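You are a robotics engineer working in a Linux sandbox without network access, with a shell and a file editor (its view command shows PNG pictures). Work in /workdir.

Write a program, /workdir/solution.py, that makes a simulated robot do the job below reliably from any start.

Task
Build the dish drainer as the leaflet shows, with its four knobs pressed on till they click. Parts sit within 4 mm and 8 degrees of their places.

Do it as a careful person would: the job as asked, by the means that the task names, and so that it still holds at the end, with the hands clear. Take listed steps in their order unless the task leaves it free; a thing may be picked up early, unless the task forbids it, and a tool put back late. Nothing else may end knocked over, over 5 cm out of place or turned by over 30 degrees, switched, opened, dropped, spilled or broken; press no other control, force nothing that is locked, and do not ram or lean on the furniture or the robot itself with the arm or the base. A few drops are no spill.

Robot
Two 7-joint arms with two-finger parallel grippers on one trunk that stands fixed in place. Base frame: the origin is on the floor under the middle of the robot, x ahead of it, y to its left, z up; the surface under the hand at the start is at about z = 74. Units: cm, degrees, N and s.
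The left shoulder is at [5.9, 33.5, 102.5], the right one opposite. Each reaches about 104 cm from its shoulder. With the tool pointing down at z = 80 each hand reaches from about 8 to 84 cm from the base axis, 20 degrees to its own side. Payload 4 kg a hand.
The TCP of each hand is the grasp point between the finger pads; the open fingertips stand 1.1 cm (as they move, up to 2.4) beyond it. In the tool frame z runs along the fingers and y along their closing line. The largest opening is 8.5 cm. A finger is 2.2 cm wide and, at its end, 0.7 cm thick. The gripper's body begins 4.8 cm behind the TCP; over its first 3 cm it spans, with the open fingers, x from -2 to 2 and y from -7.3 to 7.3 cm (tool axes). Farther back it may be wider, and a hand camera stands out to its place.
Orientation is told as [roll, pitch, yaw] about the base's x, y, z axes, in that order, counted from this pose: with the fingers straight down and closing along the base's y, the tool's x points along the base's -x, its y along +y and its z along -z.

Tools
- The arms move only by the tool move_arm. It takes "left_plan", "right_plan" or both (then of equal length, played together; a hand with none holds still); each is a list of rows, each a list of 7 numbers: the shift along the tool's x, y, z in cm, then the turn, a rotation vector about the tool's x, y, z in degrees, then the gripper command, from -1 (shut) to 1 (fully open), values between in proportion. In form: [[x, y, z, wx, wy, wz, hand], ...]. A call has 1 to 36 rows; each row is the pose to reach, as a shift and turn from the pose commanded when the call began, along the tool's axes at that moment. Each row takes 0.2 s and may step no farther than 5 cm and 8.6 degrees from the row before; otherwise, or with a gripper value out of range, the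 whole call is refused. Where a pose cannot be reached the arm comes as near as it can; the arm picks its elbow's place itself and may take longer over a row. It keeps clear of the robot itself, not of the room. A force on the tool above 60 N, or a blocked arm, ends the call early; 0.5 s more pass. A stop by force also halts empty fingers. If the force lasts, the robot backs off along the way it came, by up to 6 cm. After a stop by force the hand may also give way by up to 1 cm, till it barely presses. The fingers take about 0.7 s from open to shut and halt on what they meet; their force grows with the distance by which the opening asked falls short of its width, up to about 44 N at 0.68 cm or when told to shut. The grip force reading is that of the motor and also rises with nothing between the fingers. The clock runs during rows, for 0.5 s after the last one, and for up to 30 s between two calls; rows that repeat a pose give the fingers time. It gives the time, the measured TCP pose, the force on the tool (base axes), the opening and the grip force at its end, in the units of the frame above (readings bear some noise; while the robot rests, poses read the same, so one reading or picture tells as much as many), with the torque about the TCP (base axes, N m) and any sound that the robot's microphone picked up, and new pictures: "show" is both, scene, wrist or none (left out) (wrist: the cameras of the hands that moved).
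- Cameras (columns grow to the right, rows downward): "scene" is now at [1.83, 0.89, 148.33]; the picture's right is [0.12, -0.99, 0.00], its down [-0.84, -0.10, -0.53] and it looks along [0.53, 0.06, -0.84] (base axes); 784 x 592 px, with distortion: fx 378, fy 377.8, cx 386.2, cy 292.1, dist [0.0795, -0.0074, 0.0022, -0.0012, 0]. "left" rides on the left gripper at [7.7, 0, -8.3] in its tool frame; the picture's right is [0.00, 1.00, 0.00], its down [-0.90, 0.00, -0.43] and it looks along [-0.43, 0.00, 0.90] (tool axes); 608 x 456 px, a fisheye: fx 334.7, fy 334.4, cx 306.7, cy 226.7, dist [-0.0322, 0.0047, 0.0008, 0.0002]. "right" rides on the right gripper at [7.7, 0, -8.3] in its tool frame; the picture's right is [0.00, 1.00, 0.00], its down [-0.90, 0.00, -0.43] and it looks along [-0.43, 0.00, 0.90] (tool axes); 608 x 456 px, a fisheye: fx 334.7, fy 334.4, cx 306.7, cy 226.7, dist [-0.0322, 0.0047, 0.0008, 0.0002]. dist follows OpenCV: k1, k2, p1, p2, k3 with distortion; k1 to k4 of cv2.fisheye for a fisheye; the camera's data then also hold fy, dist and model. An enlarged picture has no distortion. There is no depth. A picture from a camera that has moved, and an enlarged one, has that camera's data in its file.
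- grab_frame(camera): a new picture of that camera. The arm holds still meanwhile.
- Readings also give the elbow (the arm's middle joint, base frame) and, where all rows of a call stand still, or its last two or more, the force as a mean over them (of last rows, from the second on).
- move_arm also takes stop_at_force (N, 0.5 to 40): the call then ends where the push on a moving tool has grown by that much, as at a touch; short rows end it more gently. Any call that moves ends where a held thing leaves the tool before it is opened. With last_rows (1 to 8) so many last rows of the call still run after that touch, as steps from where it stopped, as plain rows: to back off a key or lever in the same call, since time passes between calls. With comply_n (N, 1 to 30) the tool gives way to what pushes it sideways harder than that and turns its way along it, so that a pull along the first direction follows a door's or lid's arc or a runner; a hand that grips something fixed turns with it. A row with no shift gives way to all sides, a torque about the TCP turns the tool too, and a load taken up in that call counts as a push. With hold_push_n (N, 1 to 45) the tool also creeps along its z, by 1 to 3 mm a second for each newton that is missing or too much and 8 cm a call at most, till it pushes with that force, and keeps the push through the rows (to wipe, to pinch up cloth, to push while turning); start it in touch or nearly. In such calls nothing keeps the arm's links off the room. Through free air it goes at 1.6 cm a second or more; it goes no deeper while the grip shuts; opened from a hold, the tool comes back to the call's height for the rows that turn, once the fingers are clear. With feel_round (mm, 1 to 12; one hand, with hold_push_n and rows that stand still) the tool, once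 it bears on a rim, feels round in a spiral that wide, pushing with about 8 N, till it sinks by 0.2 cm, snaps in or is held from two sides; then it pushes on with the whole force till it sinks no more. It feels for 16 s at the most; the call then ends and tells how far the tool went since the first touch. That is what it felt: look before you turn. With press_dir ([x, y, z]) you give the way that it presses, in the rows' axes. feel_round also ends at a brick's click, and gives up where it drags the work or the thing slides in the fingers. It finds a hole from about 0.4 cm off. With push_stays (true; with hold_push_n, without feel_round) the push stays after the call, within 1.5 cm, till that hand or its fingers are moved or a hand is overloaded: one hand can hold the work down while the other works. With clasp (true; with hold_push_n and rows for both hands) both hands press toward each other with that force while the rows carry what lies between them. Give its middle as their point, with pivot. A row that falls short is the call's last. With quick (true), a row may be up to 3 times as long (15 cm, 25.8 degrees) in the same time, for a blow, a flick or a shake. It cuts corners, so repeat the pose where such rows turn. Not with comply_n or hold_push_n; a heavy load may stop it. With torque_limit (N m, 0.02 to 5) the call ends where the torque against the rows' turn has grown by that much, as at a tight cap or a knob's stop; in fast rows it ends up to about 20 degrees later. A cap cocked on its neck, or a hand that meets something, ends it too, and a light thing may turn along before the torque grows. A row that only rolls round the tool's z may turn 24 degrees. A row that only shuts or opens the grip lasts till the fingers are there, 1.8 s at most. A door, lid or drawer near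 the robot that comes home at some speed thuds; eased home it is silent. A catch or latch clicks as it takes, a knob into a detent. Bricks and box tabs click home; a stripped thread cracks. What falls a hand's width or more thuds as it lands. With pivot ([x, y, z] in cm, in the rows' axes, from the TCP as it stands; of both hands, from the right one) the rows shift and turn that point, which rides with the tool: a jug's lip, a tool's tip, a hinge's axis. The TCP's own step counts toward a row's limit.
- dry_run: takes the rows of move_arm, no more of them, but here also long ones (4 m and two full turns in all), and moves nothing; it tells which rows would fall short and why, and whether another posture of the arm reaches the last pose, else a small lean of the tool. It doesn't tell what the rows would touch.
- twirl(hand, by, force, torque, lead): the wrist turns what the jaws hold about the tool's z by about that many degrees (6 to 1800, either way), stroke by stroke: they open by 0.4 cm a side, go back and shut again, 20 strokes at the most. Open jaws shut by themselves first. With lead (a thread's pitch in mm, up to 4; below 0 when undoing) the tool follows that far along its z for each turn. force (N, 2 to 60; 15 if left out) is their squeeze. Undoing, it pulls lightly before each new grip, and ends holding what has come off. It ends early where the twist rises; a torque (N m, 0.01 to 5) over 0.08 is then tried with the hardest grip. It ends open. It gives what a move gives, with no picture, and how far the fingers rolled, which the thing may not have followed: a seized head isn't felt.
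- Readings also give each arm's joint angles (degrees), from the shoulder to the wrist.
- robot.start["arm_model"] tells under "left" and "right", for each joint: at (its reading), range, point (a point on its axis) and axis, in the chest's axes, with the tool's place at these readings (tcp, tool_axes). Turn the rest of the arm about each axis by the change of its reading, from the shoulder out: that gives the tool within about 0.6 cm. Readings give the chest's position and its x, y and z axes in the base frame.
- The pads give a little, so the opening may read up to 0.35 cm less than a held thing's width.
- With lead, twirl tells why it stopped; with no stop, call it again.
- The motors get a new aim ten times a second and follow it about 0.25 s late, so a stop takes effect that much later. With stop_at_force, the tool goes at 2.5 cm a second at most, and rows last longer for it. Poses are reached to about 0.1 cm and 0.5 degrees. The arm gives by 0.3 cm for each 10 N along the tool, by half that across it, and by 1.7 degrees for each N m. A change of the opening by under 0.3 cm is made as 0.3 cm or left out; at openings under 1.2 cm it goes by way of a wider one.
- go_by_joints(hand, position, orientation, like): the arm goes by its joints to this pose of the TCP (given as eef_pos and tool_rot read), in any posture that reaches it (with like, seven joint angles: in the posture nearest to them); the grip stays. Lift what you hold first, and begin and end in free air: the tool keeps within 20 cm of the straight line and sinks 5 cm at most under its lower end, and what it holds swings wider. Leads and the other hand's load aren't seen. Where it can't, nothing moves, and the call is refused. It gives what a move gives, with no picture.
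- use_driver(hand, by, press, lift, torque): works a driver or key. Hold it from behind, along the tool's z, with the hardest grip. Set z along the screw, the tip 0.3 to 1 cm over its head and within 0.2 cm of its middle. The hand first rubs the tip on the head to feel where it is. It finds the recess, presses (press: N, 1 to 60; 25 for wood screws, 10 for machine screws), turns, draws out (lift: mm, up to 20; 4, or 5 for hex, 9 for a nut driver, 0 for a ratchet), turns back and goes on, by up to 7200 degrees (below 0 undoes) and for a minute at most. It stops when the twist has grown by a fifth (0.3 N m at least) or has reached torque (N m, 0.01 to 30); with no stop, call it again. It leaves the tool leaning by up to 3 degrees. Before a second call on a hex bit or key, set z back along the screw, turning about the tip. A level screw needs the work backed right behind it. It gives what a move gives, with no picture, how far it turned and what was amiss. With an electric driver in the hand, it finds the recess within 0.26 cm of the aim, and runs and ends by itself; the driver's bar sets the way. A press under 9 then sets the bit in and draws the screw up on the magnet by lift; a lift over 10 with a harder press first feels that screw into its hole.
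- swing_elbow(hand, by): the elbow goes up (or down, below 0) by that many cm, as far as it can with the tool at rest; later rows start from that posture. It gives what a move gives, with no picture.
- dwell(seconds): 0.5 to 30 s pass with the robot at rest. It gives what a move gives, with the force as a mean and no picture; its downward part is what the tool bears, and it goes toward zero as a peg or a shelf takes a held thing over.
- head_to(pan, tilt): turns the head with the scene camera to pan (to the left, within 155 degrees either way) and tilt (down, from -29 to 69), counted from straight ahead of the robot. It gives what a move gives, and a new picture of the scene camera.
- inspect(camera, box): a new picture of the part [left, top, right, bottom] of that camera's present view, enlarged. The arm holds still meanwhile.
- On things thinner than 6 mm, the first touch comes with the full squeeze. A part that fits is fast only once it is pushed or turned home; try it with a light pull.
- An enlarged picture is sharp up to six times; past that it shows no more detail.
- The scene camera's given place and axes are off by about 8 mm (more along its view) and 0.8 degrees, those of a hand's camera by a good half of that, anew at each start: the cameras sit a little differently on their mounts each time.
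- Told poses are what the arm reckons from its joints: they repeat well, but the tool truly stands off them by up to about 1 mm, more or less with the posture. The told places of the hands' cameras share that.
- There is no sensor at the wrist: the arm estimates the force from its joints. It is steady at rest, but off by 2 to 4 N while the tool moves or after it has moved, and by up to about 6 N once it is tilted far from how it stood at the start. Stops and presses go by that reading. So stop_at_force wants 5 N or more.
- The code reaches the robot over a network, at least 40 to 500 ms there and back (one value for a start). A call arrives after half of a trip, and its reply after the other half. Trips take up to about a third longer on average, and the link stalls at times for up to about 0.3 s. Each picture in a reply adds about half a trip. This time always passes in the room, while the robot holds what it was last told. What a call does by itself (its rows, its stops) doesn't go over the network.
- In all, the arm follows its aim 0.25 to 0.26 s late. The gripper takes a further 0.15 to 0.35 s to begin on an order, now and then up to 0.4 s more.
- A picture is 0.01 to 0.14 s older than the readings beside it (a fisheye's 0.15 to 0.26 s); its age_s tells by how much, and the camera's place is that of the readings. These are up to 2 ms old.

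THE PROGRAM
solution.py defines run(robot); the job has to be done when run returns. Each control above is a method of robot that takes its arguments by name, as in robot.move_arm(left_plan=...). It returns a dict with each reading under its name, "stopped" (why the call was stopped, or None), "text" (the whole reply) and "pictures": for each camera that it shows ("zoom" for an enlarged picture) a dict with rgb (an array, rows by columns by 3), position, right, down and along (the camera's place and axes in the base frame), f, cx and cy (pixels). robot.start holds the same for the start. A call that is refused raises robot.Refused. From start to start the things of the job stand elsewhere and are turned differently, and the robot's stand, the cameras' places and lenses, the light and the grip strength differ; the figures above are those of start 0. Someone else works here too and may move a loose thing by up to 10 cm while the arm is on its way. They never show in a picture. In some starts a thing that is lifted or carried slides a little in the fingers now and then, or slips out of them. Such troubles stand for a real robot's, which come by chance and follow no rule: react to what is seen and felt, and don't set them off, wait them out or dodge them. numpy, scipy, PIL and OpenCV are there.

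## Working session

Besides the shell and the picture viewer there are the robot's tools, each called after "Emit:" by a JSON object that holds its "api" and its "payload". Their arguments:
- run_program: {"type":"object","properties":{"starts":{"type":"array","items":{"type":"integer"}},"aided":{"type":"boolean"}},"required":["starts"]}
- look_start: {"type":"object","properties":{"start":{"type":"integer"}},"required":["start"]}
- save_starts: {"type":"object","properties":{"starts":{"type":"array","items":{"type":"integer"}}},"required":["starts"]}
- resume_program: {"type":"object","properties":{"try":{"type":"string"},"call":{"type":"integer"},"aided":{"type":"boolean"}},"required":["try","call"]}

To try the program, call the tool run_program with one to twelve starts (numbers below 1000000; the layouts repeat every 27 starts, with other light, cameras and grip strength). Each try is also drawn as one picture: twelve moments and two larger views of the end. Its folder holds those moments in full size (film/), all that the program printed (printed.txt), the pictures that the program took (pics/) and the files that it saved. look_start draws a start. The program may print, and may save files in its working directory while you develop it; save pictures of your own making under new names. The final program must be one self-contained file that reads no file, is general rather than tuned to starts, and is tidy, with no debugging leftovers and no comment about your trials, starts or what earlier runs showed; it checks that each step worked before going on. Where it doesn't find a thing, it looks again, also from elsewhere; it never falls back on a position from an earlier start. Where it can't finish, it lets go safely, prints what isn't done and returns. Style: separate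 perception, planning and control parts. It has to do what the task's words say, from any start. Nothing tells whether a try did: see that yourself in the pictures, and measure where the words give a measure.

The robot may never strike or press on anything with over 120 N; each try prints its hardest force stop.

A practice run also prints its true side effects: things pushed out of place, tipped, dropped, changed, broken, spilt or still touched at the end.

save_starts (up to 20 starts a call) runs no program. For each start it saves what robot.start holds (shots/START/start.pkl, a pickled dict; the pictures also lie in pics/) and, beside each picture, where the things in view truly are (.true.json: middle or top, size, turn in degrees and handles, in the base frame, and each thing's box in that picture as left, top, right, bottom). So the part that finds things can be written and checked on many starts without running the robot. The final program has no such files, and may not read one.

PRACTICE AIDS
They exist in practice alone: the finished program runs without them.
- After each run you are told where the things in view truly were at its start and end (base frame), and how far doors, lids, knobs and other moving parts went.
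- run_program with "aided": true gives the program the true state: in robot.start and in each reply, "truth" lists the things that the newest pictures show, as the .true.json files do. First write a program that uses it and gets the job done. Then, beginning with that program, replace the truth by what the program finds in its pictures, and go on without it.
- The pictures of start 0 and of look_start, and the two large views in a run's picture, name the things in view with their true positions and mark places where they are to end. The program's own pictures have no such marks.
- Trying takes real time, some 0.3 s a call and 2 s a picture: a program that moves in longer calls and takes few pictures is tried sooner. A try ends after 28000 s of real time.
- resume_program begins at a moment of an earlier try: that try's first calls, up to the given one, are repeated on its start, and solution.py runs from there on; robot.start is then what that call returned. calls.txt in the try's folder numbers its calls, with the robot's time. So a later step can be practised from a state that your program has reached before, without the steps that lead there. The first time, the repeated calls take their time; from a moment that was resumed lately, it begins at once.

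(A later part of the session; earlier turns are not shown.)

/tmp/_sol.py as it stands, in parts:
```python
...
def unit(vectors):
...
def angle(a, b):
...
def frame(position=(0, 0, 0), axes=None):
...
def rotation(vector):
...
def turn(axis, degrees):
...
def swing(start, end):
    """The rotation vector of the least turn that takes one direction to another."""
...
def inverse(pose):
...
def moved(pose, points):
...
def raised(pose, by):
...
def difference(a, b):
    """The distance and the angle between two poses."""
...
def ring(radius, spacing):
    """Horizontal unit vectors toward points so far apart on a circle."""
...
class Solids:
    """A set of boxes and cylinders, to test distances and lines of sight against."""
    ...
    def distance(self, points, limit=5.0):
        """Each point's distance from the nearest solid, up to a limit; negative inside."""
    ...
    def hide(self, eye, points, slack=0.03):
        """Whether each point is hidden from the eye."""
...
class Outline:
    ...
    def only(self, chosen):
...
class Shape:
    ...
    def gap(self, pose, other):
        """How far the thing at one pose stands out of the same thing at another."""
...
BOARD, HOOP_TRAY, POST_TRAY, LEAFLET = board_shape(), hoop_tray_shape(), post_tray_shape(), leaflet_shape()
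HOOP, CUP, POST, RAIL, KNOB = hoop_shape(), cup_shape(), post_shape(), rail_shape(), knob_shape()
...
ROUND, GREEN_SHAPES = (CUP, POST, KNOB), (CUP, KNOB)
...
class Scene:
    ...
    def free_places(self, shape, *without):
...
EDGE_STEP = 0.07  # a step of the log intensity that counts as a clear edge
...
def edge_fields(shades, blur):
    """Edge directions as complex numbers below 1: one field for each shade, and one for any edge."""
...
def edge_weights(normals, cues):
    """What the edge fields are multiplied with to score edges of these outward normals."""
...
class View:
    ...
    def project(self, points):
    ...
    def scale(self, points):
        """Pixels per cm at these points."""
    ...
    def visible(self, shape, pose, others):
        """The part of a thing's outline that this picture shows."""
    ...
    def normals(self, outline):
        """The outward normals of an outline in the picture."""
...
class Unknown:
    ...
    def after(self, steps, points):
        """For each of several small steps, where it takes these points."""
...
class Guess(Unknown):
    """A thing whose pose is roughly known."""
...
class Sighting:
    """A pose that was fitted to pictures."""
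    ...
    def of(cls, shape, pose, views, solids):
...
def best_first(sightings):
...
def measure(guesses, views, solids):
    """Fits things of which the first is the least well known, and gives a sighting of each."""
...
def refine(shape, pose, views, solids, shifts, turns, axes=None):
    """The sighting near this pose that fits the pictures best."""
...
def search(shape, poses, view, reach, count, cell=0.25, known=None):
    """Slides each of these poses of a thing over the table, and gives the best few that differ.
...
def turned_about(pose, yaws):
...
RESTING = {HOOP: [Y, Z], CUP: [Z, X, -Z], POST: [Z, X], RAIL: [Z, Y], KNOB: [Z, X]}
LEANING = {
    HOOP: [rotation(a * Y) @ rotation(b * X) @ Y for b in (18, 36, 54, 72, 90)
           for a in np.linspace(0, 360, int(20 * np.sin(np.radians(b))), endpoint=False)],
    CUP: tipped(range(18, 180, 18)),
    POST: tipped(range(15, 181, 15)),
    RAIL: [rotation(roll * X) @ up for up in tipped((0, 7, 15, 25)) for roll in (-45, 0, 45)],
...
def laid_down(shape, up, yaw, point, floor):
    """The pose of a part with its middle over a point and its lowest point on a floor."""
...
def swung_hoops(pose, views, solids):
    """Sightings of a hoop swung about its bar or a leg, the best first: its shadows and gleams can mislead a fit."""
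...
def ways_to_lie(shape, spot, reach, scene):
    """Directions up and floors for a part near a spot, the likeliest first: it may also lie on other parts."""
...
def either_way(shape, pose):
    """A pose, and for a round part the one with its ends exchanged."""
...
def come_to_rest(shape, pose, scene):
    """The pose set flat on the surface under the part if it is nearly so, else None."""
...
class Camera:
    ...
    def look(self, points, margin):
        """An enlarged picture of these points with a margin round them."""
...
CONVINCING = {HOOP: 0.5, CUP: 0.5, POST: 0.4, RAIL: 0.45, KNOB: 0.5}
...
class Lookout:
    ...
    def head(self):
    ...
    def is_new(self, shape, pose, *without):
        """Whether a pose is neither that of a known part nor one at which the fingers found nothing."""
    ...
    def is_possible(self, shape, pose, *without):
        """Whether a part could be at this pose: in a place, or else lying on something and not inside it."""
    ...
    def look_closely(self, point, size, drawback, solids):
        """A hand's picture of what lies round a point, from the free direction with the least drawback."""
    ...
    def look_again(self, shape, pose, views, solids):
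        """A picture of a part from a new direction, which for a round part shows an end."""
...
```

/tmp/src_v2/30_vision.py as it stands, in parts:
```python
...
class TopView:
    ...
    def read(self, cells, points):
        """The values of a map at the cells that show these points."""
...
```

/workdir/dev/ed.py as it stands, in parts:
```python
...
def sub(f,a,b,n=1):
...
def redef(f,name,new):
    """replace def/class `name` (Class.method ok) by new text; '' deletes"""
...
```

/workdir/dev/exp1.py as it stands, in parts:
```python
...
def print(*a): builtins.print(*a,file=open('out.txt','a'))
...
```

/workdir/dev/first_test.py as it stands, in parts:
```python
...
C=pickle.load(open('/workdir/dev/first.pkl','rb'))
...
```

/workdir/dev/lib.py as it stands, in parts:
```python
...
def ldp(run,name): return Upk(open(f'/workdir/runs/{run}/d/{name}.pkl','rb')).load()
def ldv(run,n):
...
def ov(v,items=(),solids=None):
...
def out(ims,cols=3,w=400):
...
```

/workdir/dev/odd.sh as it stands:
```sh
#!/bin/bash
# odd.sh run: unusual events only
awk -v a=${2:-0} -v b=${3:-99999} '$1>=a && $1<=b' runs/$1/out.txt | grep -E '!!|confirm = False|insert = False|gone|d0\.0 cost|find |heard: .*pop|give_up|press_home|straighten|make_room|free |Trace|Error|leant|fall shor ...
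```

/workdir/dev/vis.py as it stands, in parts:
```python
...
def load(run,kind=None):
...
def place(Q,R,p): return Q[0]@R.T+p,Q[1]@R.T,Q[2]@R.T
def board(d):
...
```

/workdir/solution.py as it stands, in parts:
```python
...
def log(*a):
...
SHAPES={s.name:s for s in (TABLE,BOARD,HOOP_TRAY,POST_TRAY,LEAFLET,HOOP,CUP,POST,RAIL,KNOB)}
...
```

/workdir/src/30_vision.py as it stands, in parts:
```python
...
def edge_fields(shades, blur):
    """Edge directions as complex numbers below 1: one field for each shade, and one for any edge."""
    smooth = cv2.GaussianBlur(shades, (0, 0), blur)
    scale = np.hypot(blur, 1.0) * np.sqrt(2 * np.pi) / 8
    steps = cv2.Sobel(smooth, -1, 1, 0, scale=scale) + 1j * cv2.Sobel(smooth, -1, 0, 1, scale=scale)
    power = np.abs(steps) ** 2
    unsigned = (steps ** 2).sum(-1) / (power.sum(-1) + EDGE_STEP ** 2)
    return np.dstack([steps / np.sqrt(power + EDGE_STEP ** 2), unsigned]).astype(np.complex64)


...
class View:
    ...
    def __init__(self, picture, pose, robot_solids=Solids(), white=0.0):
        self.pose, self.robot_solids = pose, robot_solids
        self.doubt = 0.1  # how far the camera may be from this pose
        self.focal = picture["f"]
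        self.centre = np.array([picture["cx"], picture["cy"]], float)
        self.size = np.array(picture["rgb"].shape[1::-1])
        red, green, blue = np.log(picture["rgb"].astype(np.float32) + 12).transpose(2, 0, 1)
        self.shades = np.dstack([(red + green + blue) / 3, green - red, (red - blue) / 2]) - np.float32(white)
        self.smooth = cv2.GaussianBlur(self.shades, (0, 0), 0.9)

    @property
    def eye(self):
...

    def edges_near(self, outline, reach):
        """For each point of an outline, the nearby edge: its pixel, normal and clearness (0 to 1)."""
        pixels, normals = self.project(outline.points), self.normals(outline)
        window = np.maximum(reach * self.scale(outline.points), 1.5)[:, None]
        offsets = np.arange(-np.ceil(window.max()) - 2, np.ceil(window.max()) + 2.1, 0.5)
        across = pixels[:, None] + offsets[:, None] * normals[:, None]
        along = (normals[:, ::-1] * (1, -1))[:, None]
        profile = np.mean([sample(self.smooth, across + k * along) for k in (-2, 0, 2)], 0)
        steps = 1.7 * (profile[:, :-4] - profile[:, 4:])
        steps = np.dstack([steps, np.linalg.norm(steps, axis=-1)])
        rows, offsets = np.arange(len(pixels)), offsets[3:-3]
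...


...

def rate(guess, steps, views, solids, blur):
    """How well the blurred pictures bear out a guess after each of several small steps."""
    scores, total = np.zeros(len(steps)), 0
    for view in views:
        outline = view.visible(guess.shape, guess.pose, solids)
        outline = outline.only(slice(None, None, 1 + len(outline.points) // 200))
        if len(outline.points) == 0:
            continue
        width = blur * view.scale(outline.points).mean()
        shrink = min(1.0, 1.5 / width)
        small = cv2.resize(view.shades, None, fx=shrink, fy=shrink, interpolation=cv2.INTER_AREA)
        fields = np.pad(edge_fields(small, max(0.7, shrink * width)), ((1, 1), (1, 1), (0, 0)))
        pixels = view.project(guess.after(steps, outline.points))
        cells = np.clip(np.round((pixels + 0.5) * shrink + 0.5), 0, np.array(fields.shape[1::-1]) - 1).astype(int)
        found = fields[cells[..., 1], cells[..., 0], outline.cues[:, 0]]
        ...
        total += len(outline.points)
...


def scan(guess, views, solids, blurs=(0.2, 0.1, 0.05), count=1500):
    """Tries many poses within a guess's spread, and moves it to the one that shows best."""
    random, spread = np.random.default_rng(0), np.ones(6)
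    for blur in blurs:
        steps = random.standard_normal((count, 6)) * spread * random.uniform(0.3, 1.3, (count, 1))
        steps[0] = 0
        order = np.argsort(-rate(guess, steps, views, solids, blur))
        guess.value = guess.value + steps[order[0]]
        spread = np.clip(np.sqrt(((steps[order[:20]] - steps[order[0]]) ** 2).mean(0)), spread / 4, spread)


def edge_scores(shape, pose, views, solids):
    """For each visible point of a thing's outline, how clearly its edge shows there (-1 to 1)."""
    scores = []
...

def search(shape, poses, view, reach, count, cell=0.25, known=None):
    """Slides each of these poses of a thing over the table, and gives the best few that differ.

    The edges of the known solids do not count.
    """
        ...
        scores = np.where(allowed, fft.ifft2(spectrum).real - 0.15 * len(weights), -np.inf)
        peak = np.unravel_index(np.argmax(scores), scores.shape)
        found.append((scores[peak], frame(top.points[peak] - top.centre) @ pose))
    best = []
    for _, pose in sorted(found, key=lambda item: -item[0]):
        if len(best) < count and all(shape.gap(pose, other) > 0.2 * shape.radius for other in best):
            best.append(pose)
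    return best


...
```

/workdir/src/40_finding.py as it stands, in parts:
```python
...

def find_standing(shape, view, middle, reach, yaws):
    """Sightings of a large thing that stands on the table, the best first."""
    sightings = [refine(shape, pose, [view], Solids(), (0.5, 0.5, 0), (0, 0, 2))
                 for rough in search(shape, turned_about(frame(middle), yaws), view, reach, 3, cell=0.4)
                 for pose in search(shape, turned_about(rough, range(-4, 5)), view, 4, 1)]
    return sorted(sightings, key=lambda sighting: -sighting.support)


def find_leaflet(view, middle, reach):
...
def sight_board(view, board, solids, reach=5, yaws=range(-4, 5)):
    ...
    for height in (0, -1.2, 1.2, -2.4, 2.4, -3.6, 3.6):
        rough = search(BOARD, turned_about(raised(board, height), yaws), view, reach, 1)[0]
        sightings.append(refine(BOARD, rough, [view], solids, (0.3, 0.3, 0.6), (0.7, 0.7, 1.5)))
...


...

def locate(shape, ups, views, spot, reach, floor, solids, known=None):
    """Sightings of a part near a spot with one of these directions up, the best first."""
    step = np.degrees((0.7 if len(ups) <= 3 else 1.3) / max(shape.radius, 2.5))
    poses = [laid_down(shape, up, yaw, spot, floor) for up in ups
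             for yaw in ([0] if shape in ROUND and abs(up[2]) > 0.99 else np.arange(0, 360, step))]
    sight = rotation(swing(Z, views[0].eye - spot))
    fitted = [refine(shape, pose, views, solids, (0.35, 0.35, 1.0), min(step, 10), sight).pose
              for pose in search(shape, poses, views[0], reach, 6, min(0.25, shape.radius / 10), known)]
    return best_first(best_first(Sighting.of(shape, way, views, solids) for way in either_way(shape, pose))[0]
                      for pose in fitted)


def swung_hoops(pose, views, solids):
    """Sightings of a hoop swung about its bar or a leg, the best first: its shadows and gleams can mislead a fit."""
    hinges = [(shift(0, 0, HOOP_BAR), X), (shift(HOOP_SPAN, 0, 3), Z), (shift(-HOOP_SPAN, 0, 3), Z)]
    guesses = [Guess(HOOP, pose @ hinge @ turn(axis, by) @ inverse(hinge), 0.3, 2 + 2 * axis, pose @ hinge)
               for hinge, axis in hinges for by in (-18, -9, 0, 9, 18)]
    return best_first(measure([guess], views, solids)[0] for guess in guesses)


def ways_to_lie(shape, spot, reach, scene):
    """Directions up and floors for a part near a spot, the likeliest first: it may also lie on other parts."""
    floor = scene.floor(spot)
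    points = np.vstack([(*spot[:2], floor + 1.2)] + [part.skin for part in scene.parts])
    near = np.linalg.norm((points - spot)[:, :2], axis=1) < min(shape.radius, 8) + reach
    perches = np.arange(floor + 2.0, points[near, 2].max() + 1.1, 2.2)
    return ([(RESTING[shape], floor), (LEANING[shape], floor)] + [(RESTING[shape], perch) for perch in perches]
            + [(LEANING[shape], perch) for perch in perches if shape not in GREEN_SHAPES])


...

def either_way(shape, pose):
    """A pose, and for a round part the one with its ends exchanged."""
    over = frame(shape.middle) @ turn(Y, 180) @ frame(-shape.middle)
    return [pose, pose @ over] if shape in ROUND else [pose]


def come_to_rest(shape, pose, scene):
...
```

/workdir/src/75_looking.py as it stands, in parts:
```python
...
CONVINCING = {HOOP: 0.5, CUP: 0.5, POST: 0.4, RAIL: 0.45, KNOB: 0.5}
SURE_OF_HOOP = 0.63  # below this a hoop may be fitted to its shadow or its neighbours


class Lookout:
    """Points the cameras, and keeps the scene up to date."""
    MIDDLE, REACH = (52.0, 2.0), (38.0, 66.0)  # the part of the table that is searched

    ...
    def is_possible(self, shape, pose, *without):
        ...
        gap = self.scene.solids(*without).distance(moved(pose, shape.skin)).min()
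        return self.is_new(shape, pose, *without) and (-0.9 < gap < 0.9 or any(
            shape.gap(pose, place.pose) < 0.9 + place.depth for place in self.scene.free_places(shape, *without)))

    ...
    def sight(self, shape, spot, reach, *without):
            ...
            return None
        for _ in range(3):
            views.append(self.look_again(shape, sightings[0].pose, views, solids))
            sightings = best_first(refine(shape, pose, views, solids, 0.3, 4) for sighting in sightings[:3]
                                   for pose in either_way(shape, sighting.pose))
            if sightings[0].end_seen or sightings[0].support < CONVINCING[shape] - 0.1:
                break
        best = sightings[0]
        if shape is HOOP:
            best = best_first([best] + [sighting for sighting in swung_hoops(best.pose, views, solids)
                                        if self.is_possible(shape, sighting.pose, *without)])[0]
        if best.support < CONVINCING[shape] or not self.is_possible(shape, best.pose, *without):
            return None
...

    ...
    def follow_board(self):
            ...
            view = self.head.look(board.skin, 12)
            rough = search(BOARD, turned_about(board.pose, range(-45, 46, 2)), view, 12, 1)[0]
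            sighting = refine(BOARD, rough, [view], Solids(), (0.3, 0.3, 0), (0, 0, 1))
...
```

```bash
cd /workdir; cat > /tmp/e1.py <<'E'
exec(open('/workdir/dev/ed.py').read())
sub('30','''    power = np.abs(steps) ** 2
    unsigned = (steps ** 2).sum(-1) / (power.sum(-1) + EDGE_STEP ** 2)
''','''    power, ones = steps.real ** 2 + steps.imag ** 2, np.ones(3, np.float32)
    unsigned = steps ** 2 @ ones / (power @ ones + EDGE_STEP ** 2)
''')
sub('30','''        self.smooth = cv2.GaussianBlur(self.shades, (0, 0), 0.9)
''','''        self.smooth = cv2.GaussianBlur(self.shades, (0, 0), 0.9)
        self._fields = {}
''')
sub('30','''    def edges_near(self''','''    def blurred_edges(self, points, shades, width):
        """The edge fields of these shades at points, in the picture blurred over about so many pixels."""
        width = 1.25 ** round(np.log(width) / np.log(1.25))
        shrink = min(1.0, 1.5 / width)
        if width not in self._fields:
            small = cv2.resize(self.shades, None, fx=shrink, fy=shrink, interpolation=cv2.INTER_AREA)
            self._fields[width] = np.pad(edge_fields(small, max(0.7, shrink * width)), ((1, 1), (1, 1), (0, 0)))
        fields, pixels = self._fields[width], self.project(points)
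        cells = np.clip(np.round((pixels + 0.5) * shrink + 0.5), 0, np.array(fields.shape[1::-1]) - 1).astype(int)
        return fields[cells[..., 1], cells[..., 0], shades]

    def edges_near(self''')
redef('30','rate','''
def rate(guess, steps, views, solids, blur):
    """For each of several small steps, how well the blurred pictures bear out a guess; and on how many points."""
    scores, total = np.zeros(len(steps)), 0
    for view in views:
        outline = view.visible(guess.shape, guess.pose, solids)
        outline = outline.only(slice(None, None, 1 + len(outline.points) // 200))
        if len(outline.points):
            found = view.blurred_edges(guess.after(steps, outline.points), outline.cues[:, 0],
                                       blur * view.scale(outline.points).mean())
            scores += (found @ edge_weights(view.normals(outline), outline.cues)).real
            total += len(outline.points)
    return scores / max(total, 1) - 0.006 * ((guess.value + steps) ** 2).sum(1), total
''')
redef('30','scan','''
def scan(guess, views, solids, blurs=(0.2, 0.1, 0.05), count=1500):
    """Tries many poses within a guess's spread, moves it to the one that shows best, and gives its promise."""
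    random, spread = np.random.default_rng(0), np.ones(6)
    for blur in blurs:
        steps = random.standard_normal((count, 6)) * spread * random.uniform(0.3, 1.3, (count, 1))
        steps[0] = 0
        scores, total = rate(guess, steps, views, solids, blur)
        order = np.argsort(-scores)
        guess.value = guess.value + steps[order[0]]
        spread = np.clip(np.sqrt(((steps[order[:20]] - steps[order[0]]) ** 2).mean(0)), spread / 4, spread)
    return (scores.max() - 0.15) * total
''')
sub('30','''def search(shape, poses, view, reach, count, cell=0.25, known=None):
    """Slides each of these poses of a thing over the table, and gives the best few that differ.
''','''def search(shape, poses, view, reach, cell=0.25, known=None):
    """Slides each of these poses of a thing over the table, and yields poses that differ, the best first.
''')
sub('30','''        peak = np.unravel_index(np.argmax(scores), scores.shape)
        found.append((scores[peak], frame(top.points[peak] - top.centre) @ pose))
    best = []
    for _, pose in sorted(found, key=lambda item: -item[0]):
        if len(best) < count and all(shape.gap(pose, other) > 0.2 * shape.radius for other in best):
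            best.append(pose)
    return best
''','''        for _ in range(3):
            peak = np.unravel_index(np.argmax(scores), scores.shape)
            found.append((scores[peak], frame(top.points[peak] - top.centre) @ pose))
            scores[tuple(slice(max(i - 6, 0), i + 7) for i in peak)] = -np.inf
    best = []
    for _, pose in sorted(found, key=lambda item: -item[0]):
        if not any(difference(pose, other)[0] < 2 * shape.radius and shape.gap(pose, other) < 0.2 * shape.radius
                   for other in best):
            best.append(pose)
            yield pose
''')
redef('40','find_standing','''
def find_standing(shape, view, middle, reach, yaws):
    """Sightings of a large thing that stands on the table, the best first."""
    rough = itertools.islice(search(shape, turned_about(frame(middle), yaws), view, reach, cell=0.4), 3)
    poses = [next(search(shape, turned_about(pose, range(-4, 5)), view, 4)) for pose in rough]
    return sorted((refine(shape, pose, [view], Solids(), (0.5, 0.5, 0), (0, 0, 2)) for pose in poses),
                  key=lambda sighting: -sighting.support)
''')
sub('40','rough = search(BOARD, turned_about(raised(board, height), yaws), view, reach, 1)[0]','rough = next(search(BOARD, turned_about(raised(board, height), yaws), view, reach))')
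sub('75','rough = search(BOARD, turned_about(board.pose, range(-45, 46, 2)), view, 12, 1)[0]','rough = next(search(BOARD, turned_about(board.pose, range(-45, 46, 2)), view, 12))')
redef('40','locate','''
def locate(shape, ups, views, spot, reach, floor, solids, known=None):
    """Sightings of a part near a spot with one of these directions up, the best first."""
    step = np.degrees((0.7 if len(ups) <= 3 else 1.3) / max(shape.radius, 2.5))
    poses = [laid_down(shape, up, yaw, spot, floor) for up in ups
             for yaw in ([0] if shape in ROUND and abs(up[2]) > 0.99 else np.arange(0, 360, step))]
    guesses = []
    for view in views:
        sight = rotation(swing(Z, view.eye - spot))
        rough = itertools.islice(search(shape, poses, view, reach, min(0.25, shape.radius / 10), known), NMAX)
        rough = itertools.islice((pose for pose in rough if sunk(shape, pose, solids) < 0.25), NC)
        guesses += [Guess(shape, pose, (0.35, 0.35, 1.0), min(step, 10), frame(moved(pose, shape.middle), sight))
                    for pose in rough]
    guesses.sort(key=lambda guess: -scan(guess, views, solids, (0.2, 0.1), 250))
    fitted = [measure([guess], views, solids)[0].pose for guess in guesses[:NR]]
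    return best_first(best_first(Sighting.of(shape, way, views, solids) for way in either_way(shape, pose))[0]
                      for pose in fitted)


NMAX, NC, NR = 80, 25, 6


def sunk(shape, pose, solids):
    """How much of a part's skin would lie well inside the solids."""
    return np.mean(solids.distance(moved(pose, shape.skin), 1) < -0.3)
''')
sub('40','''    floor = scene.floor(spot)
    points =''','''    floor = scene.floor(spot)
    floors = sorted(set(scene.floor(spot + np.multiply.outer((0, 0.5, 1, 1.4), reach * ring(1, 1)).reshape(-1, 3))),
                    key=lambda height: abs(height - floor))
    points =''')
sub('40','''    return ([(RESTING[shape], floor), (LEANING[shape], floor)] + [(RESTING[shape], perch) for perch in perches]
''','''    return ([(RESTING[shape], height) for height in floors] + [(LEANING[shape], floor)]
            + [(RESTING[shape], perch) for perch in perches]
''')
sub('75','''        return self.is_new(shape, pose, *without) and (-0.9 < gap < 0.9 or any(
''','''        lying = -0.9 < gap < 0.9 and sunk(shape, pose, self.scene.solids(*without)) < 0.15
        return self.is_new(shape, pose, *without) and (lying or any(
''')
redef('75','Lookout.sight','''
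    def candidates(self, shape, spot, reach, views, *without):
        """What may be a part near a spot in these pictures, the best first."""
        scene = self.scene
        solids, known = scene.solids(*without), scene.solids(*without, *scene.decks)
        places = [p for p in scene.free_places(shape, *without) if np.linalg.norm((p.pose[:3, 3] - spot)[:2]) < reach]
        expected = [part.pose for part in without] + [pose for place in places for pose in place.stances]
        sightings = [refine(shape, pose, views, solids, 0.3, 3) for pose in expected]
        for ups, floor in ways_to_lie(shape, spot, reach, scene):
            sightings += locate(shape, ups, views, spot, reach, floor, solids, known)
            sightings = best_first(s for s in sightings if self.is_possible(shape, s.pose, *without))
            if sightings and sightings[0].support > CONVINCING[shape] + 0.2 and sightings[0].seen > 0.9:
                break
        return sightings

    def sight(self, shape, spot, reach, *without):
        """The best sighting of a part near a spot from two or more close views, or None if it does not convince."""
        scene, size = self.scene, shape.radius + min(reach, 5)
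        solids = scene.solids(*without)
        views = [self.look_closely(spot, size, lambda way: angle(way, Z) / 40, solids), self.head.look(spot, size + 1)]
        sightings = self.candidates(shape, spot, reach, views, *without)
        if not sightings or sightings[0].support < CONVINCING[shape] - 0.15:
            return None
        for _ in range(3):
            views.append(self.look_again(shape, sightings[0].pose, views, solids))
            sightings = best_first(refine(shape, pose, views, solids, 0.3, 4) for sighting in sightings[:3]
                                   for pose in either_way(shape, sighting.pose))
            if sightings[0].end_seen or sightings[0].support < CONVINCING[shape] - 0.1:
                break
        best = sightings[0]
        if shape is HOOP:
            best = best_first([best] + [sighting for sighting in swung_hoops(best.pose, views, solids)
                                        if self.is_possible(shape, sighting.pose, *without)])[0]
        if best.support < CONVINCING[shape] or not self.is_possible(shape, best.pose, *without):
            return None
        rested = come_to_rest(shape, best.pose, scene)
        return best if rested is None else refine(shape, rested, views, solids, (0.1, 0.1, 0), (0, 0, 2))
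''')
E
python /tmp/e1.py; grep -n "rate(" src/*; time OMP_NUM_THREADS=1 python dev/first_test.py n1 5,9,35,36,44,61,63,70,105,106,110,111,114,119,121,122 | sed -E 's/ +/ /g' | cut -c1-260
```

```text
src/30_vision.py:167:    column = {unknown: slice(6 * i, 6 * i + 6) for i, unknown in enumerate(unknowns)}
src/30_vision.py:204:def rate(guess, steps, views, solids, blur):
src/30_vision.py:224:        scores, total = rate(guess, steps, views, solids, blur)
src/40_finding.py:45:def calibrate(views, board, solids, board_shifts, board_turn, camera_shifts):
src/55_grips.py:276:        seats = [node for node, place in enumerate(places) if node and place in self.scene.seats]
src/75_looking.py:62:        found = calibrate([view], self.scene.board.pose, Solids(), 0, 0, (0.8, 0.8, 1.5))
src/75_looking.py:84:            found = len(views) >= 4 and calibrate(views, board.pose, Solids(), (2, 2, 0.4), 2, 0.5)
src/80_handling.py:188:    choices = sorted((cost, side, i) for side in rig.arms for i, cost in enumerate(planner.effort(side, tools)))
36 020_start114 [396, 397] post rank -1 ([53.2, -11.5, 76.2], 93) | top [53.6 -9.3 76.1] t87 s0.63 e66 | true False
63 020_start130 [119, 120] hoop rank 6 ([42.4, 8.5, 76.6], 100) | top [42.9 8.6 75.6] t90 s0.70 e109 | true [43. 8.6 76.2] t87 s0.63 e93
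70 020_start130 [769, 770] rail rank -1 ([42.3, -23.6, 76.8], 24) | top [ 42.4 -23.6 76.7] t2 s0.67 e121 | true False
106 021_start111 [353, 354] post rank -1 ([50.8, -16.5, 80.2], 0) | top [ 58.2 -15.6 77.7] t54 s0.35 e-0 | true False
119 021_start125 [143, 144] hoop rank -1 ([57.7, 16.9, 76.1], 90) | top [58.3 17.1 75.4] t82 s0.57 e53 | true False
[('secs', 520), (('cup', 'top'), 1), (('hoop', 'MISS'), 1), (('hoop', 'low'), 1), (('hoop', 'none'), 1), (('hoop', 'top'), 4), (('post', 'MISS'), 2), (('post', 'top'), 4), (('rail', 'MISS'), 1), (('rail', 'top'), 1)]
real	4m50.197s
user	8m36.527s
sys	0m1.250s
```

```bash
cd /workdir; cat > dev/first_show.py <<'E'
import sys; tag,sel=sys.argv[1],[int(x) for x in sys.argv[2].split(',')]; sys.argv=['x','lib']
exec(open('/workdir/dev/first_test.py').read())
R={i:S for i,S,t in pickle.load(open(f'/tmp/first_{tag}.pkl','rb'))}; ims=[]
for i in sel:
    run,s,name,spot,ns,k,T=C[i]; sc=ldp(run,f's{s}').scene; print(i,T)
    for n in ns:
        v=ldv(run,n); im=ov(v,[(SHAPES[name],R[i][0][0])],sc.solids())
        c=np.array(T['centre']) if T else moved(R[i][0][0],SHAPES[name].middle); u=v.project(c); r=int(v.scale(c)*(SHAPES[name].radius+2)); 
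        cv2.drawMarker(im,tuple(int(a) for a in u),(0,255,0))
        im=cv2.getRectSubPix(im,(2*r,2*r),tuple(float(a) for a in u)); im=cv2.resize(im,(480,480)); cv2.putText(im,f'{i}',(5,25),0,.8,(0,255,255),2); ims.append(im)
out(ims,4,400)
E
OMP_NUM_THREADS=1 python dev/first_show.py n1 36,63,70,119
```

```text
36 {'name': 'corner post', 'centre': [53.2, -11.5, 76.2], 'size': [1.6, 1.6, 10.0], 'yaw': 4.0, 'tilt': 93, 'foot_top_z': [75.0, 77.4]}
63 {'name': 'plate hoop', 'centre': [42.4, 8.5, 76.6], 'size': [1.0, 10.8, 8.1], 'yaw': 1.0, 'tilt': 100, 'foot_top_z': [74.9, 78.3]}
70 {'name': 'side rail', 'centre': [42.3, -23.6, 76.8], 'size': [30.6, 2.4, 1.0], 'yaw': 48.0, 'tilt': 24, 'foot_top_z': [75.1, 78.5]}
119 {'name': 'plate hoop', 'centre': [57.7, 16.9, 76.1], 'size': [1.0, 10.8, 8.1], 'yaw': -51.0, 'tilt': 90, 'foot_top_z': [75.6, 76.6]}
```

View /workdir/dev/o.png

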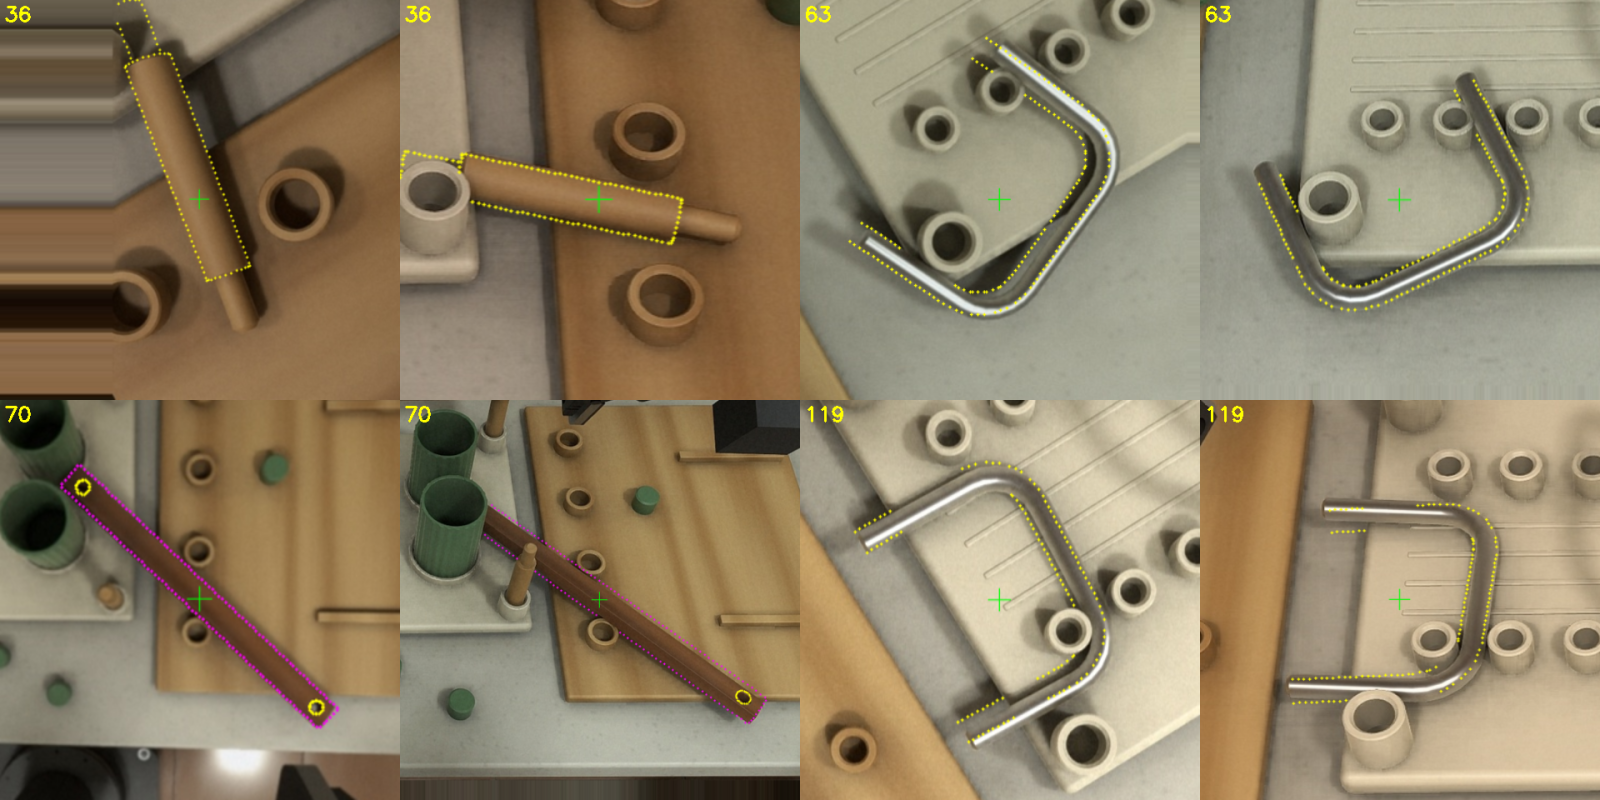

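```bash
cd /workdir; cat > /tmp/t.py <<'E'
import sys; sys.argv=['x','lib']
exec(open('/workdir/dev/first_test.py').read())
R={i:S for i,S,t in pickle.load(open('/tmp/first_n1.pkl','rb'))}
f=lambda sh,x:f'{moved(x.pose,sh.middle).round(1)} t{angle(x.pose[:3,2],Z):.0f} s{x.support:.2f} e{x.evidence:.0f} seen{x.seen:.1f} gap{solids.distance(moved(x.pose,sh.skin)).min():.2f} sunk{sunk(sh,x.pose,solids):.2f}'
for i in (119,63,70,5,121):
    run,s,name,spot,ns,k,T=C[i]; sc=ldp(run,f's{s}').scene; V=[ldv(run,n) for n in ns]; sh=SHAPES[name]; solids=sc.solids(); p=R[i][0][0]
    print(i,T['centre'],T['tilt']); print(' top',f(sh,Sighting.of(sh,p,V,solids)))
    p=frame(np.array(T['centre'])-moved(p,sh.middle))@p
    rng=np.random.default_rng(0); S=[]
    for k in range(25):
        q=p@frame(sh.middle)@frame(axes=rotation(rng.normal(size=3)*(8 if sh is HOOP else np.array([20,1,1]))))@frame(-sh.middle); S.append(refine(sh,q,V,solids,.08,4))
    for x in best_first(S)[:2]: print(' true',f(sh,x))
    if sh is HOOP:
        for x in swung_hoops(R[i][0][0],V,solids)[:2]: print(' swung',f(sh,x))
E
OMP_NUM_THREADS=1 python /tmp/t.py
```

```text
119 [57.7, 16.9, 76.1] 90
 top [58.3 17.1 75.4] t82 s0.57 e53 seen1.4 gap-0.60 sunk0.13
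 true [57.7 16.9 76.1] t89 s0.63 e94 seen1.9 gap-0.17 sunk0.00
 true [57.7 16.9 76.1] t89 s0.62 e91 seen1.9 gap-0.02 sunk0.00
 swung [58.1 17.1 75.6] t90 s0.69 e78 seen1.3 gap-0.60 sunk0.17
 swung [57.9 17.  75.5] t83 s0.65 e78 seen1.5 gap-0.60 sunk0.12
63 [42.4, 8.5, 76.6] 100
 top [42.9  8.6 75.6] t90 s0.70 e109 seen1.8 gap-0.60 sunk0.01
 true [42.5  8.5 76.6] t97 s0.70 e122 seen2.0 gap0.03 sunk0.00
 true [42.5  8.5 76.6] t96 s0.67 e112 seen2.0 gap-0.02 sunk0.00
 swung [42.9  8.5 75.7] t92 s0.73 e117 seen1.8 gap-0.54 sunk0.01
 swung [42.9  8.5 75.8] t92 s0.72 e117 seen1.8 gap-0.48 sunk0.00
70 [42.3, -23.6, 76.8] 24
 top [ 42.4 -23.6  76.7] t2 s0.67 e121 seen1.6 gap-0.18 sunk0.00
 true [ 42.3 -23.6  76.8] t24 s0.81 e173 seen1.6 gap-0.00 sunk0.00
 true [ 42.3 -23.6  76.8] t22 s0.80 e172 seen1.6 gap-0.03 sunk0.00
5 [50.2, 21.0, 76.1] 90
 top [50.5 21.2 76.1] t87 s0.61 e73 seen1.6 gap-0.60 sunk0.09
 true [50.2 21.  76. ] t91 s0.65 e92 seen1.8 gap-0.37 sunk0.04
 true [50.3 21.  76.1] t95 s0.65 e69 seen1.3 gap-0.59 sunk0.21
 swung [50.5 21.1 76. ] t88 s0.69 e98 seen1.6 gap-0.59 sunk0.09
 swung [50.5 21.2 76.1] t85 s0.68 e96 seen1.7 gap-0.58 sunk0.06
121 [51.9, 13.2, 76.2] 72
 top [52.3 13.  76.1] t84 s0.60 e83 seen1.9 gap-0.80 sunk0.02
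 true [51.9 13.2 76.2] t72 s0.61 e88 seen2.0 gap-0.39 sunk0.00
 true [52.  13.1 76.2] t84 s0.60 e82 seen1.9 gap-0.90 sunk0.02
 swung [52.3 12.9 75.5] t73 s0.67 e96 seen1.7 gap-0.57 sunk0.04
 swung [52.2 13.  76.1] t84 s0.61 e84 seen1.9 gap-0.85 sunk0.03
```

```bash
cd /workdir; cat > /tmp/e2.py <<'E'
exec(open('/workdir/dev/ed.py').read())
redef('40','either_way','''
def either_way(shape, pose):
    """A pose, and for a round part the one with the ends of its barrel exchanged."""
    barrel = shape.solids.poses[0]
    return [pose, pose @ barrel @ turn(Y, 180) @ inverse(barrel)] if shape in ROUND else [pose]
''')
sub('40','''def ways_to_lie(''','''def jostled(shape, pose, views, solids, count=14):
    """Sightings fitted from poses round this one at which the part is not inside anything."""
    random, middle = np.random.default_rng(0), frame(moved(pose, shape.middle), pose[:3, :3])
    levers = [np.linalg.norm(np.cross(shape.skin - shape.middle, axis), axis=1).max() for axis in (X, Y, Z)]
    turns = np.minimum(np.degrees(0.7 / np.array(levers)), 20)
    starts = (frame(random.normal(0, 0.7) * unit(view.eye - middle[:3, 3]))
              @ middle @ turn(turns * random.standard_normal(3), 1) @ frame(-shape.middle) for view in views * 60)
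    free = (start for start in starts if solids.distance(moved(start, shape.skin), 1).min() > -0.35)
    return [refine(shape, start, views, solids, 0.12, turns / 2, start[:3, :3])
            for start in itertools.islice(free, count)]


def ways_to_lie(''')
redef('75','Lookout.is_possible','''
    def ranked(self, shape, sightings, *without):
        """The sightings that can be true, the best first: a part is in a place, or lies on things and not in them."""
        solids, places = self.scene.solids(*without), self.scene.free_places(shape, *without)

        def merit(sighting):
            if any(shape.gap(sighting.pose, place.pose) < 0.9 + place.depth for place in places):
                return sighting.evidence
            misfit = abs(solids.distance(moved(sighting.pose, shape.skin)).min())
            possible = misfit < 0.9 and sunk(shape, sighting.pose, solids) < 0.15
            return sighting.evidence - 100 * max(misfit - 0.25, 0) if possible else -np.inf

        rated = [(merit(sighting), sighting) for sighting in sightings if self.is_new(shape, sighting.pose, *without)]
        return [sighting for value, sighting in sorted(rated, key=lambda pair: -pair[0]) if np.isfinite(value)]
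''')
redef('75','Lookout.candidates','''
    def candidates(self, shape, spot, reach, views, *without):
        """What may be a part near a spot in these pictures, the best first."""
        scene = self.scene
        solids, known = scene.solids(*without), scene.solids(*without, *scene.decks)
        places = [p for p in scene.free_places(shape, *without) if np.linalg.norm((p.pose[:3, 3] - spot)[:2]) < reach]
        expected = [part.pose for part in without] + [pose for place in places for pose in place.stances]
        sightings = [refine(shape, pose, views, solids, 0.3, 3) for pose in expected]
        for ups, floor in ways_to_lie(shape, spot, reach, scene):
            sightings += locate(shape, ups, views, spot, reach, floor, solids, known)
            if any(best.is_sure(shape) for best in self.ranked(shape, sightings, *without)[:1]):
                return self.ranked(shape, sightings, *without)
        for sighting in best_first(sightings)[:2]:
            sightings += jostled(shape, sighting.pose, views, solids)
        return self.ranked(shape, sightings, *without)
''')
sub('75','best.is_sure(shape)','is_sure(shape, best)')
sub('75','''SURE_OF_HOOP = 0.63  # below this a hoop may be fitted to its shadow or its neighbours
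''','''SURE_OF_HOOP = 0.63  # below this a hoop may be fitted to its shadow or its neighbours


def is_sure(shape, sighting):
    return sighting.support > CONVINCING[shape] + 0.2 and sighting.seen > 1.2
''')
E
python /tmp/e2.py; time OMP_NUM_THREADS=1 python dev/first_test.py n2 5,36,63,70,119,121 | sed -E 's/ +/ /g' | cut -c1-260
```

```text
70 020_start130 [769, 770] rail rank -1 ([42.3, -23.6, 76.8], 24) | top [ 42.4 -23.6 76.7] t2 s0.67 e121 | true False
[('secs', 342), (('hoop', 'top'), 4), (('post', 'top'), 1), (('rail', 'MISS'), 1)]
real	3m0.964s
user	5m38.095s
sys	0m0.851s
```

```bash
cd /workdir; cat > /tmp/t.py <<'E'
import sys; sys.argv=['x','lib']
exec(open('/workdir/dev/first_test.py').read())
H=[]
for run,s,name,spot,ns,k,T in C:
    v=ldv(run,ns[1]); a=spot+np.vstack([0*Z,3*ring(1,1),6*ring(1,1)]); H.append(v.robot_solids.hide(v.eye,a).mean())
print(np.histogram(H,[0,.01,.1,.3,.6,1.01])[0])
E
OMP_NUM_THREADS=1 python /tmp/t.py; dev/odd.sh 021_start132 640 760 | head -20;  awk '$1>=650 && $1<=720' runs/021_start132/out.txt | grep -v locate | sed -E 's/ +/ /g' | cut -c1-250 | head -30
```

```text
[75 26 19  6  3]
 669 1284 free knob [50.73 4.64 76.47] [err [-12.47 -18.26 -8.83] t0]
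 669 1329 carry Leg(cup [51.62 0.11 79.82] [err [0.02 0.01 0.02] t0] placed left grip 0 tilt 0/0 -> [39.5 18. 73.97] d0.0 cost 4.5)
 676 1362 carry !! Mishap the fingers met something on their way
 687 1384 free knob [50.73 4.64 76.47] [err [-12.47 -18.26 -8.83] t0]
 687 1427 carry Leg(cup [51.62 0.11 79.82] [err [0.02 0.01 0.02] t0] placed right grip 0 tilt 0/0 -> [39.5 18. 73.97] d0.0 cost 4.5)
 696 1461 carry !! Mishap the fingers met something on their way
 709 1487 free knob [50.73 4.64 76.47] [err [-12.47 -18.26 -8.83] t0]
 709 1526 carry Leg(cup [51.62 0.11 79.82] [err [0.02 0.01 0.02] t0] placed left grip 0 tilt 0/0 -> [39.5 18. 73.97] d0.0 cost 4.5)
 716 1565 carry !! Mishap the fingers met something on their way
 727 1591 free knob [50.73 4.64 76.47] [err [-12.47 -18.16 -8.83] t0]
 727 1628 carry Leg(cup [51.62 0.11 79.82] [err [0.02 0.01 0.02] t0] placed right grip 0 tilt 0/0 -> [39.5 18. 73.97] d0.0 cost 4.5)
 734 1668 carry !! Mishap the fingers met something on their way
 747 1696 free knob [50.73 4.64 76.47] [err [-12.47 -18.26 -8.83] t0]
 747 1732 carry Leg(cup [51.62 0.11 79.82] [err [0.02 0.01 0.02] t0] placed left grip 0 tilt 0/0 -> [39.5 18. 73.97] d0.0 cost 4.5)
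 754 1766 carry !! Mishap the fingers met something on their way
 659 1226 sight = S([50.73 4.64 75.57] up [0. 0. 1.] sup 0.75 ev 53 seen 1.6)
 669 1284 free knob [50.73 4.64 76.47] tilt 0.0 [err [-12.47 -18.26 -8.83] t0]
 669 1329 carry Leg(cup [51.62 0.11 79.82] tilt 0.0 [err [0.02 0.01 0.02] t0] placed left grip 0 tilt 0/0 -> [39.5 18. 73.97] d0.0 cost 4.5)
 673 1353 confirm = True cup [51.62 0.11 79.82] tilt 0.0 [err [0.02 0.01 0.02] t0] placed cup [-0.08 -0.12 -0.04 -0.17 0.19 0.08] sup 0.82 seen 1.6
 675 1361 > move_arm {'stop_at_force': 10} [51.64, 0.17, 85.23] [0.4, -0.4, 1.1] ["stopped in row 10 (left hand): the force on the tool changed by as much as was asked; the commanded pose now lies on the row's line, as far along as the tool got"]
 676 1362 carry !! Mishap the fingers met something on their way
 676 1362 examine cup [51.62 0.11 79.82] tilt 0.0 [err [0.02 0.01 0.02] t0] placed
 676 1362 sight cup [51.62 0.11 79.82] cup [51.62 0.11 79.82] tilt 0.0 [err [0.02 0.01 0.02] t0] placed
 683 1377 sight = S([51.65 0.02 75.57] up [ 0. -0. 1.] sup 0.86 ev 186 seen 3.3)
 683 1377 examine = cup [51.62 0.11 79.82] tilt 0.0 [err [0.02 0.01 0.02] t0] placed
 687 1384 free knob [50.73 4.64 76.47] tilt 0.0 [err [-12.47 -18.26 -8.83] t0]
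 687 1427 carry Leg(cup [51.62 0.11 79.82] tilt 0.0 [err [0.02 0.01 0.02] t0] placed right grip 0 tilt 0/0 -> [39.5 18. 73.97] d0.0 cost 4.5)
 693 1454 confirm = True cup [51.62 0.11 79.82] tilt 0.0 [err [0.02 0.01 0.02] t0] placed cup [-0.01 -0.08 -0.06 0.03 0.07 0. ] sup 0.81 seen 1.6
 695 1460 > move_arm {'stop_at_force': 10} [51.7, 0.12, 85.22] [1.1, -0.6, 3.1] ["stopped in row 9 (right hand): the force on the tool changed by as much as was asked; the commanded pose now lies on the row's line, as far along as the tool got"]
 696 1461 carry !! Mishap the fingers met something on their way
 696 1461 examine cup [51.62 0.11 79.82] tilt 0.0 [err [0.02 0.01 0.02] t0] placed
 696 1461 sight cup [51.62 0.11 79.82] cup [51.62 0.11 79.82] tilt 0.0 [err [0.02 0.01 0.02] t0] placed
 703 1476 sight = S([51.68 0. 75.57] up [0. 0. 1.] sup 0.89 ev 200 seen 3.4)
 703 1476 examine = cup [51.62 0.11 79.82] tilt 0.0 [err [0.02 0.01 0.02] t0] placed
 709 1487 free knob [50.73 4.64 76.47] tilt 0.0 [err [-12.47 -18.26 -8.83] t0]
 709 1526 carry Leg(cup [51.62 0.11 79.82] tilt 0.0 [err [0.02 0.01 0.02] t0] placed left grip 0 tilt 0/0 -> [39.5 18. 73.97] d0.0 cost 4.5)
 713 1556 confirm = True cup [51.62 0.11 79.82] tilt 0.0 [err [0.02 0.01 0.02] t0] placed cup [-0.06 -0.06 -0.04 0.1 0.15 0.02] sup 0.82 seen 1.6
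 715 1563 > move_arm {'stop_at_force': 10} [51.78, 0.11, 85.2] [-0.7, 0.0, 0.7] ["stopped in row 10 (left hand): the force on the tool changed by as much as was asked; the commanded pose now lies on the row's line, as far along as the tool got"]
 716 1565 carry !! Mishap the fingers met something on their way
 716 1565 examine cup [51.62 0.11 79.82] tilt 0.0 [err [0.02 0.01 0.02] t0] placed
 716 1565 sight cup [51.62 0.11 79.82] cup [51.62 0.11 79.82] tilt 0.0 [err [0.02 0.01 0.02] t0] placed
```

```bash
cd /workdir; cat > /tmp/t.py <<'E'
exec(open('/workdir/dev/lib.py').read())
import os
run='021_start132'; sc=ldp(run,'s683').scene
for p in sc.parts: print(p.shape.name,p.middle.round(1),round(angle(p.pose[:3,2],Z)),bool(p.place),p.clicked,end='; ')
ns=[n for n in range(668,716) if os.path.exists(f'/workdir/runs/{run}/d/v{n}.pkl')]; print(ns)
out([ov(ldv(run,n),[(p.shape,p.pose) for p in sc.parts],sc.board.solids) for n in (672,673,692,693,712,713) if n in ns],3,500)
E
OMP_NUM_THREADS=1 python /tmp/t.py
```

```text
hoop [54.7 10.8 79.6] 0 True False; hoop [54.5 14.  79.6] 0 True False; hoop [54.4 17.2 79.6] 0 True False; hoop [54.2 20.4 79.6] 0 True False; post [44.8 21.9 80.6] 0 True False; post [63.3 22.8 80.5] 0 True False; post [46.3 -5.6 80.4] 0 True False; post [64.7 -4.7 80.4] 0 True False; rail [64.   9.  83.9] 0 True False; cup [58.8  0.5 79.8] 0 True False; knob [ 57.1 -36.6  74.9] 0 False False; knob [63.3 22.8 85.3] 0 True True; knob [ 74.4 -16.   74.9] 0 False False; hoop [54.9  7.6 79.6] 0 True False; cup [51.6  0.1 79.8] 0 True False; rail [45.6  8.1 83.9] 0 True False; knob [50.7  4.6 76.5] 0 False False; [669, 672, 673, 679, 680, 683, 684, 687, 692, 693, 699, 700, 703, 704, 709, 712, 713]
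```

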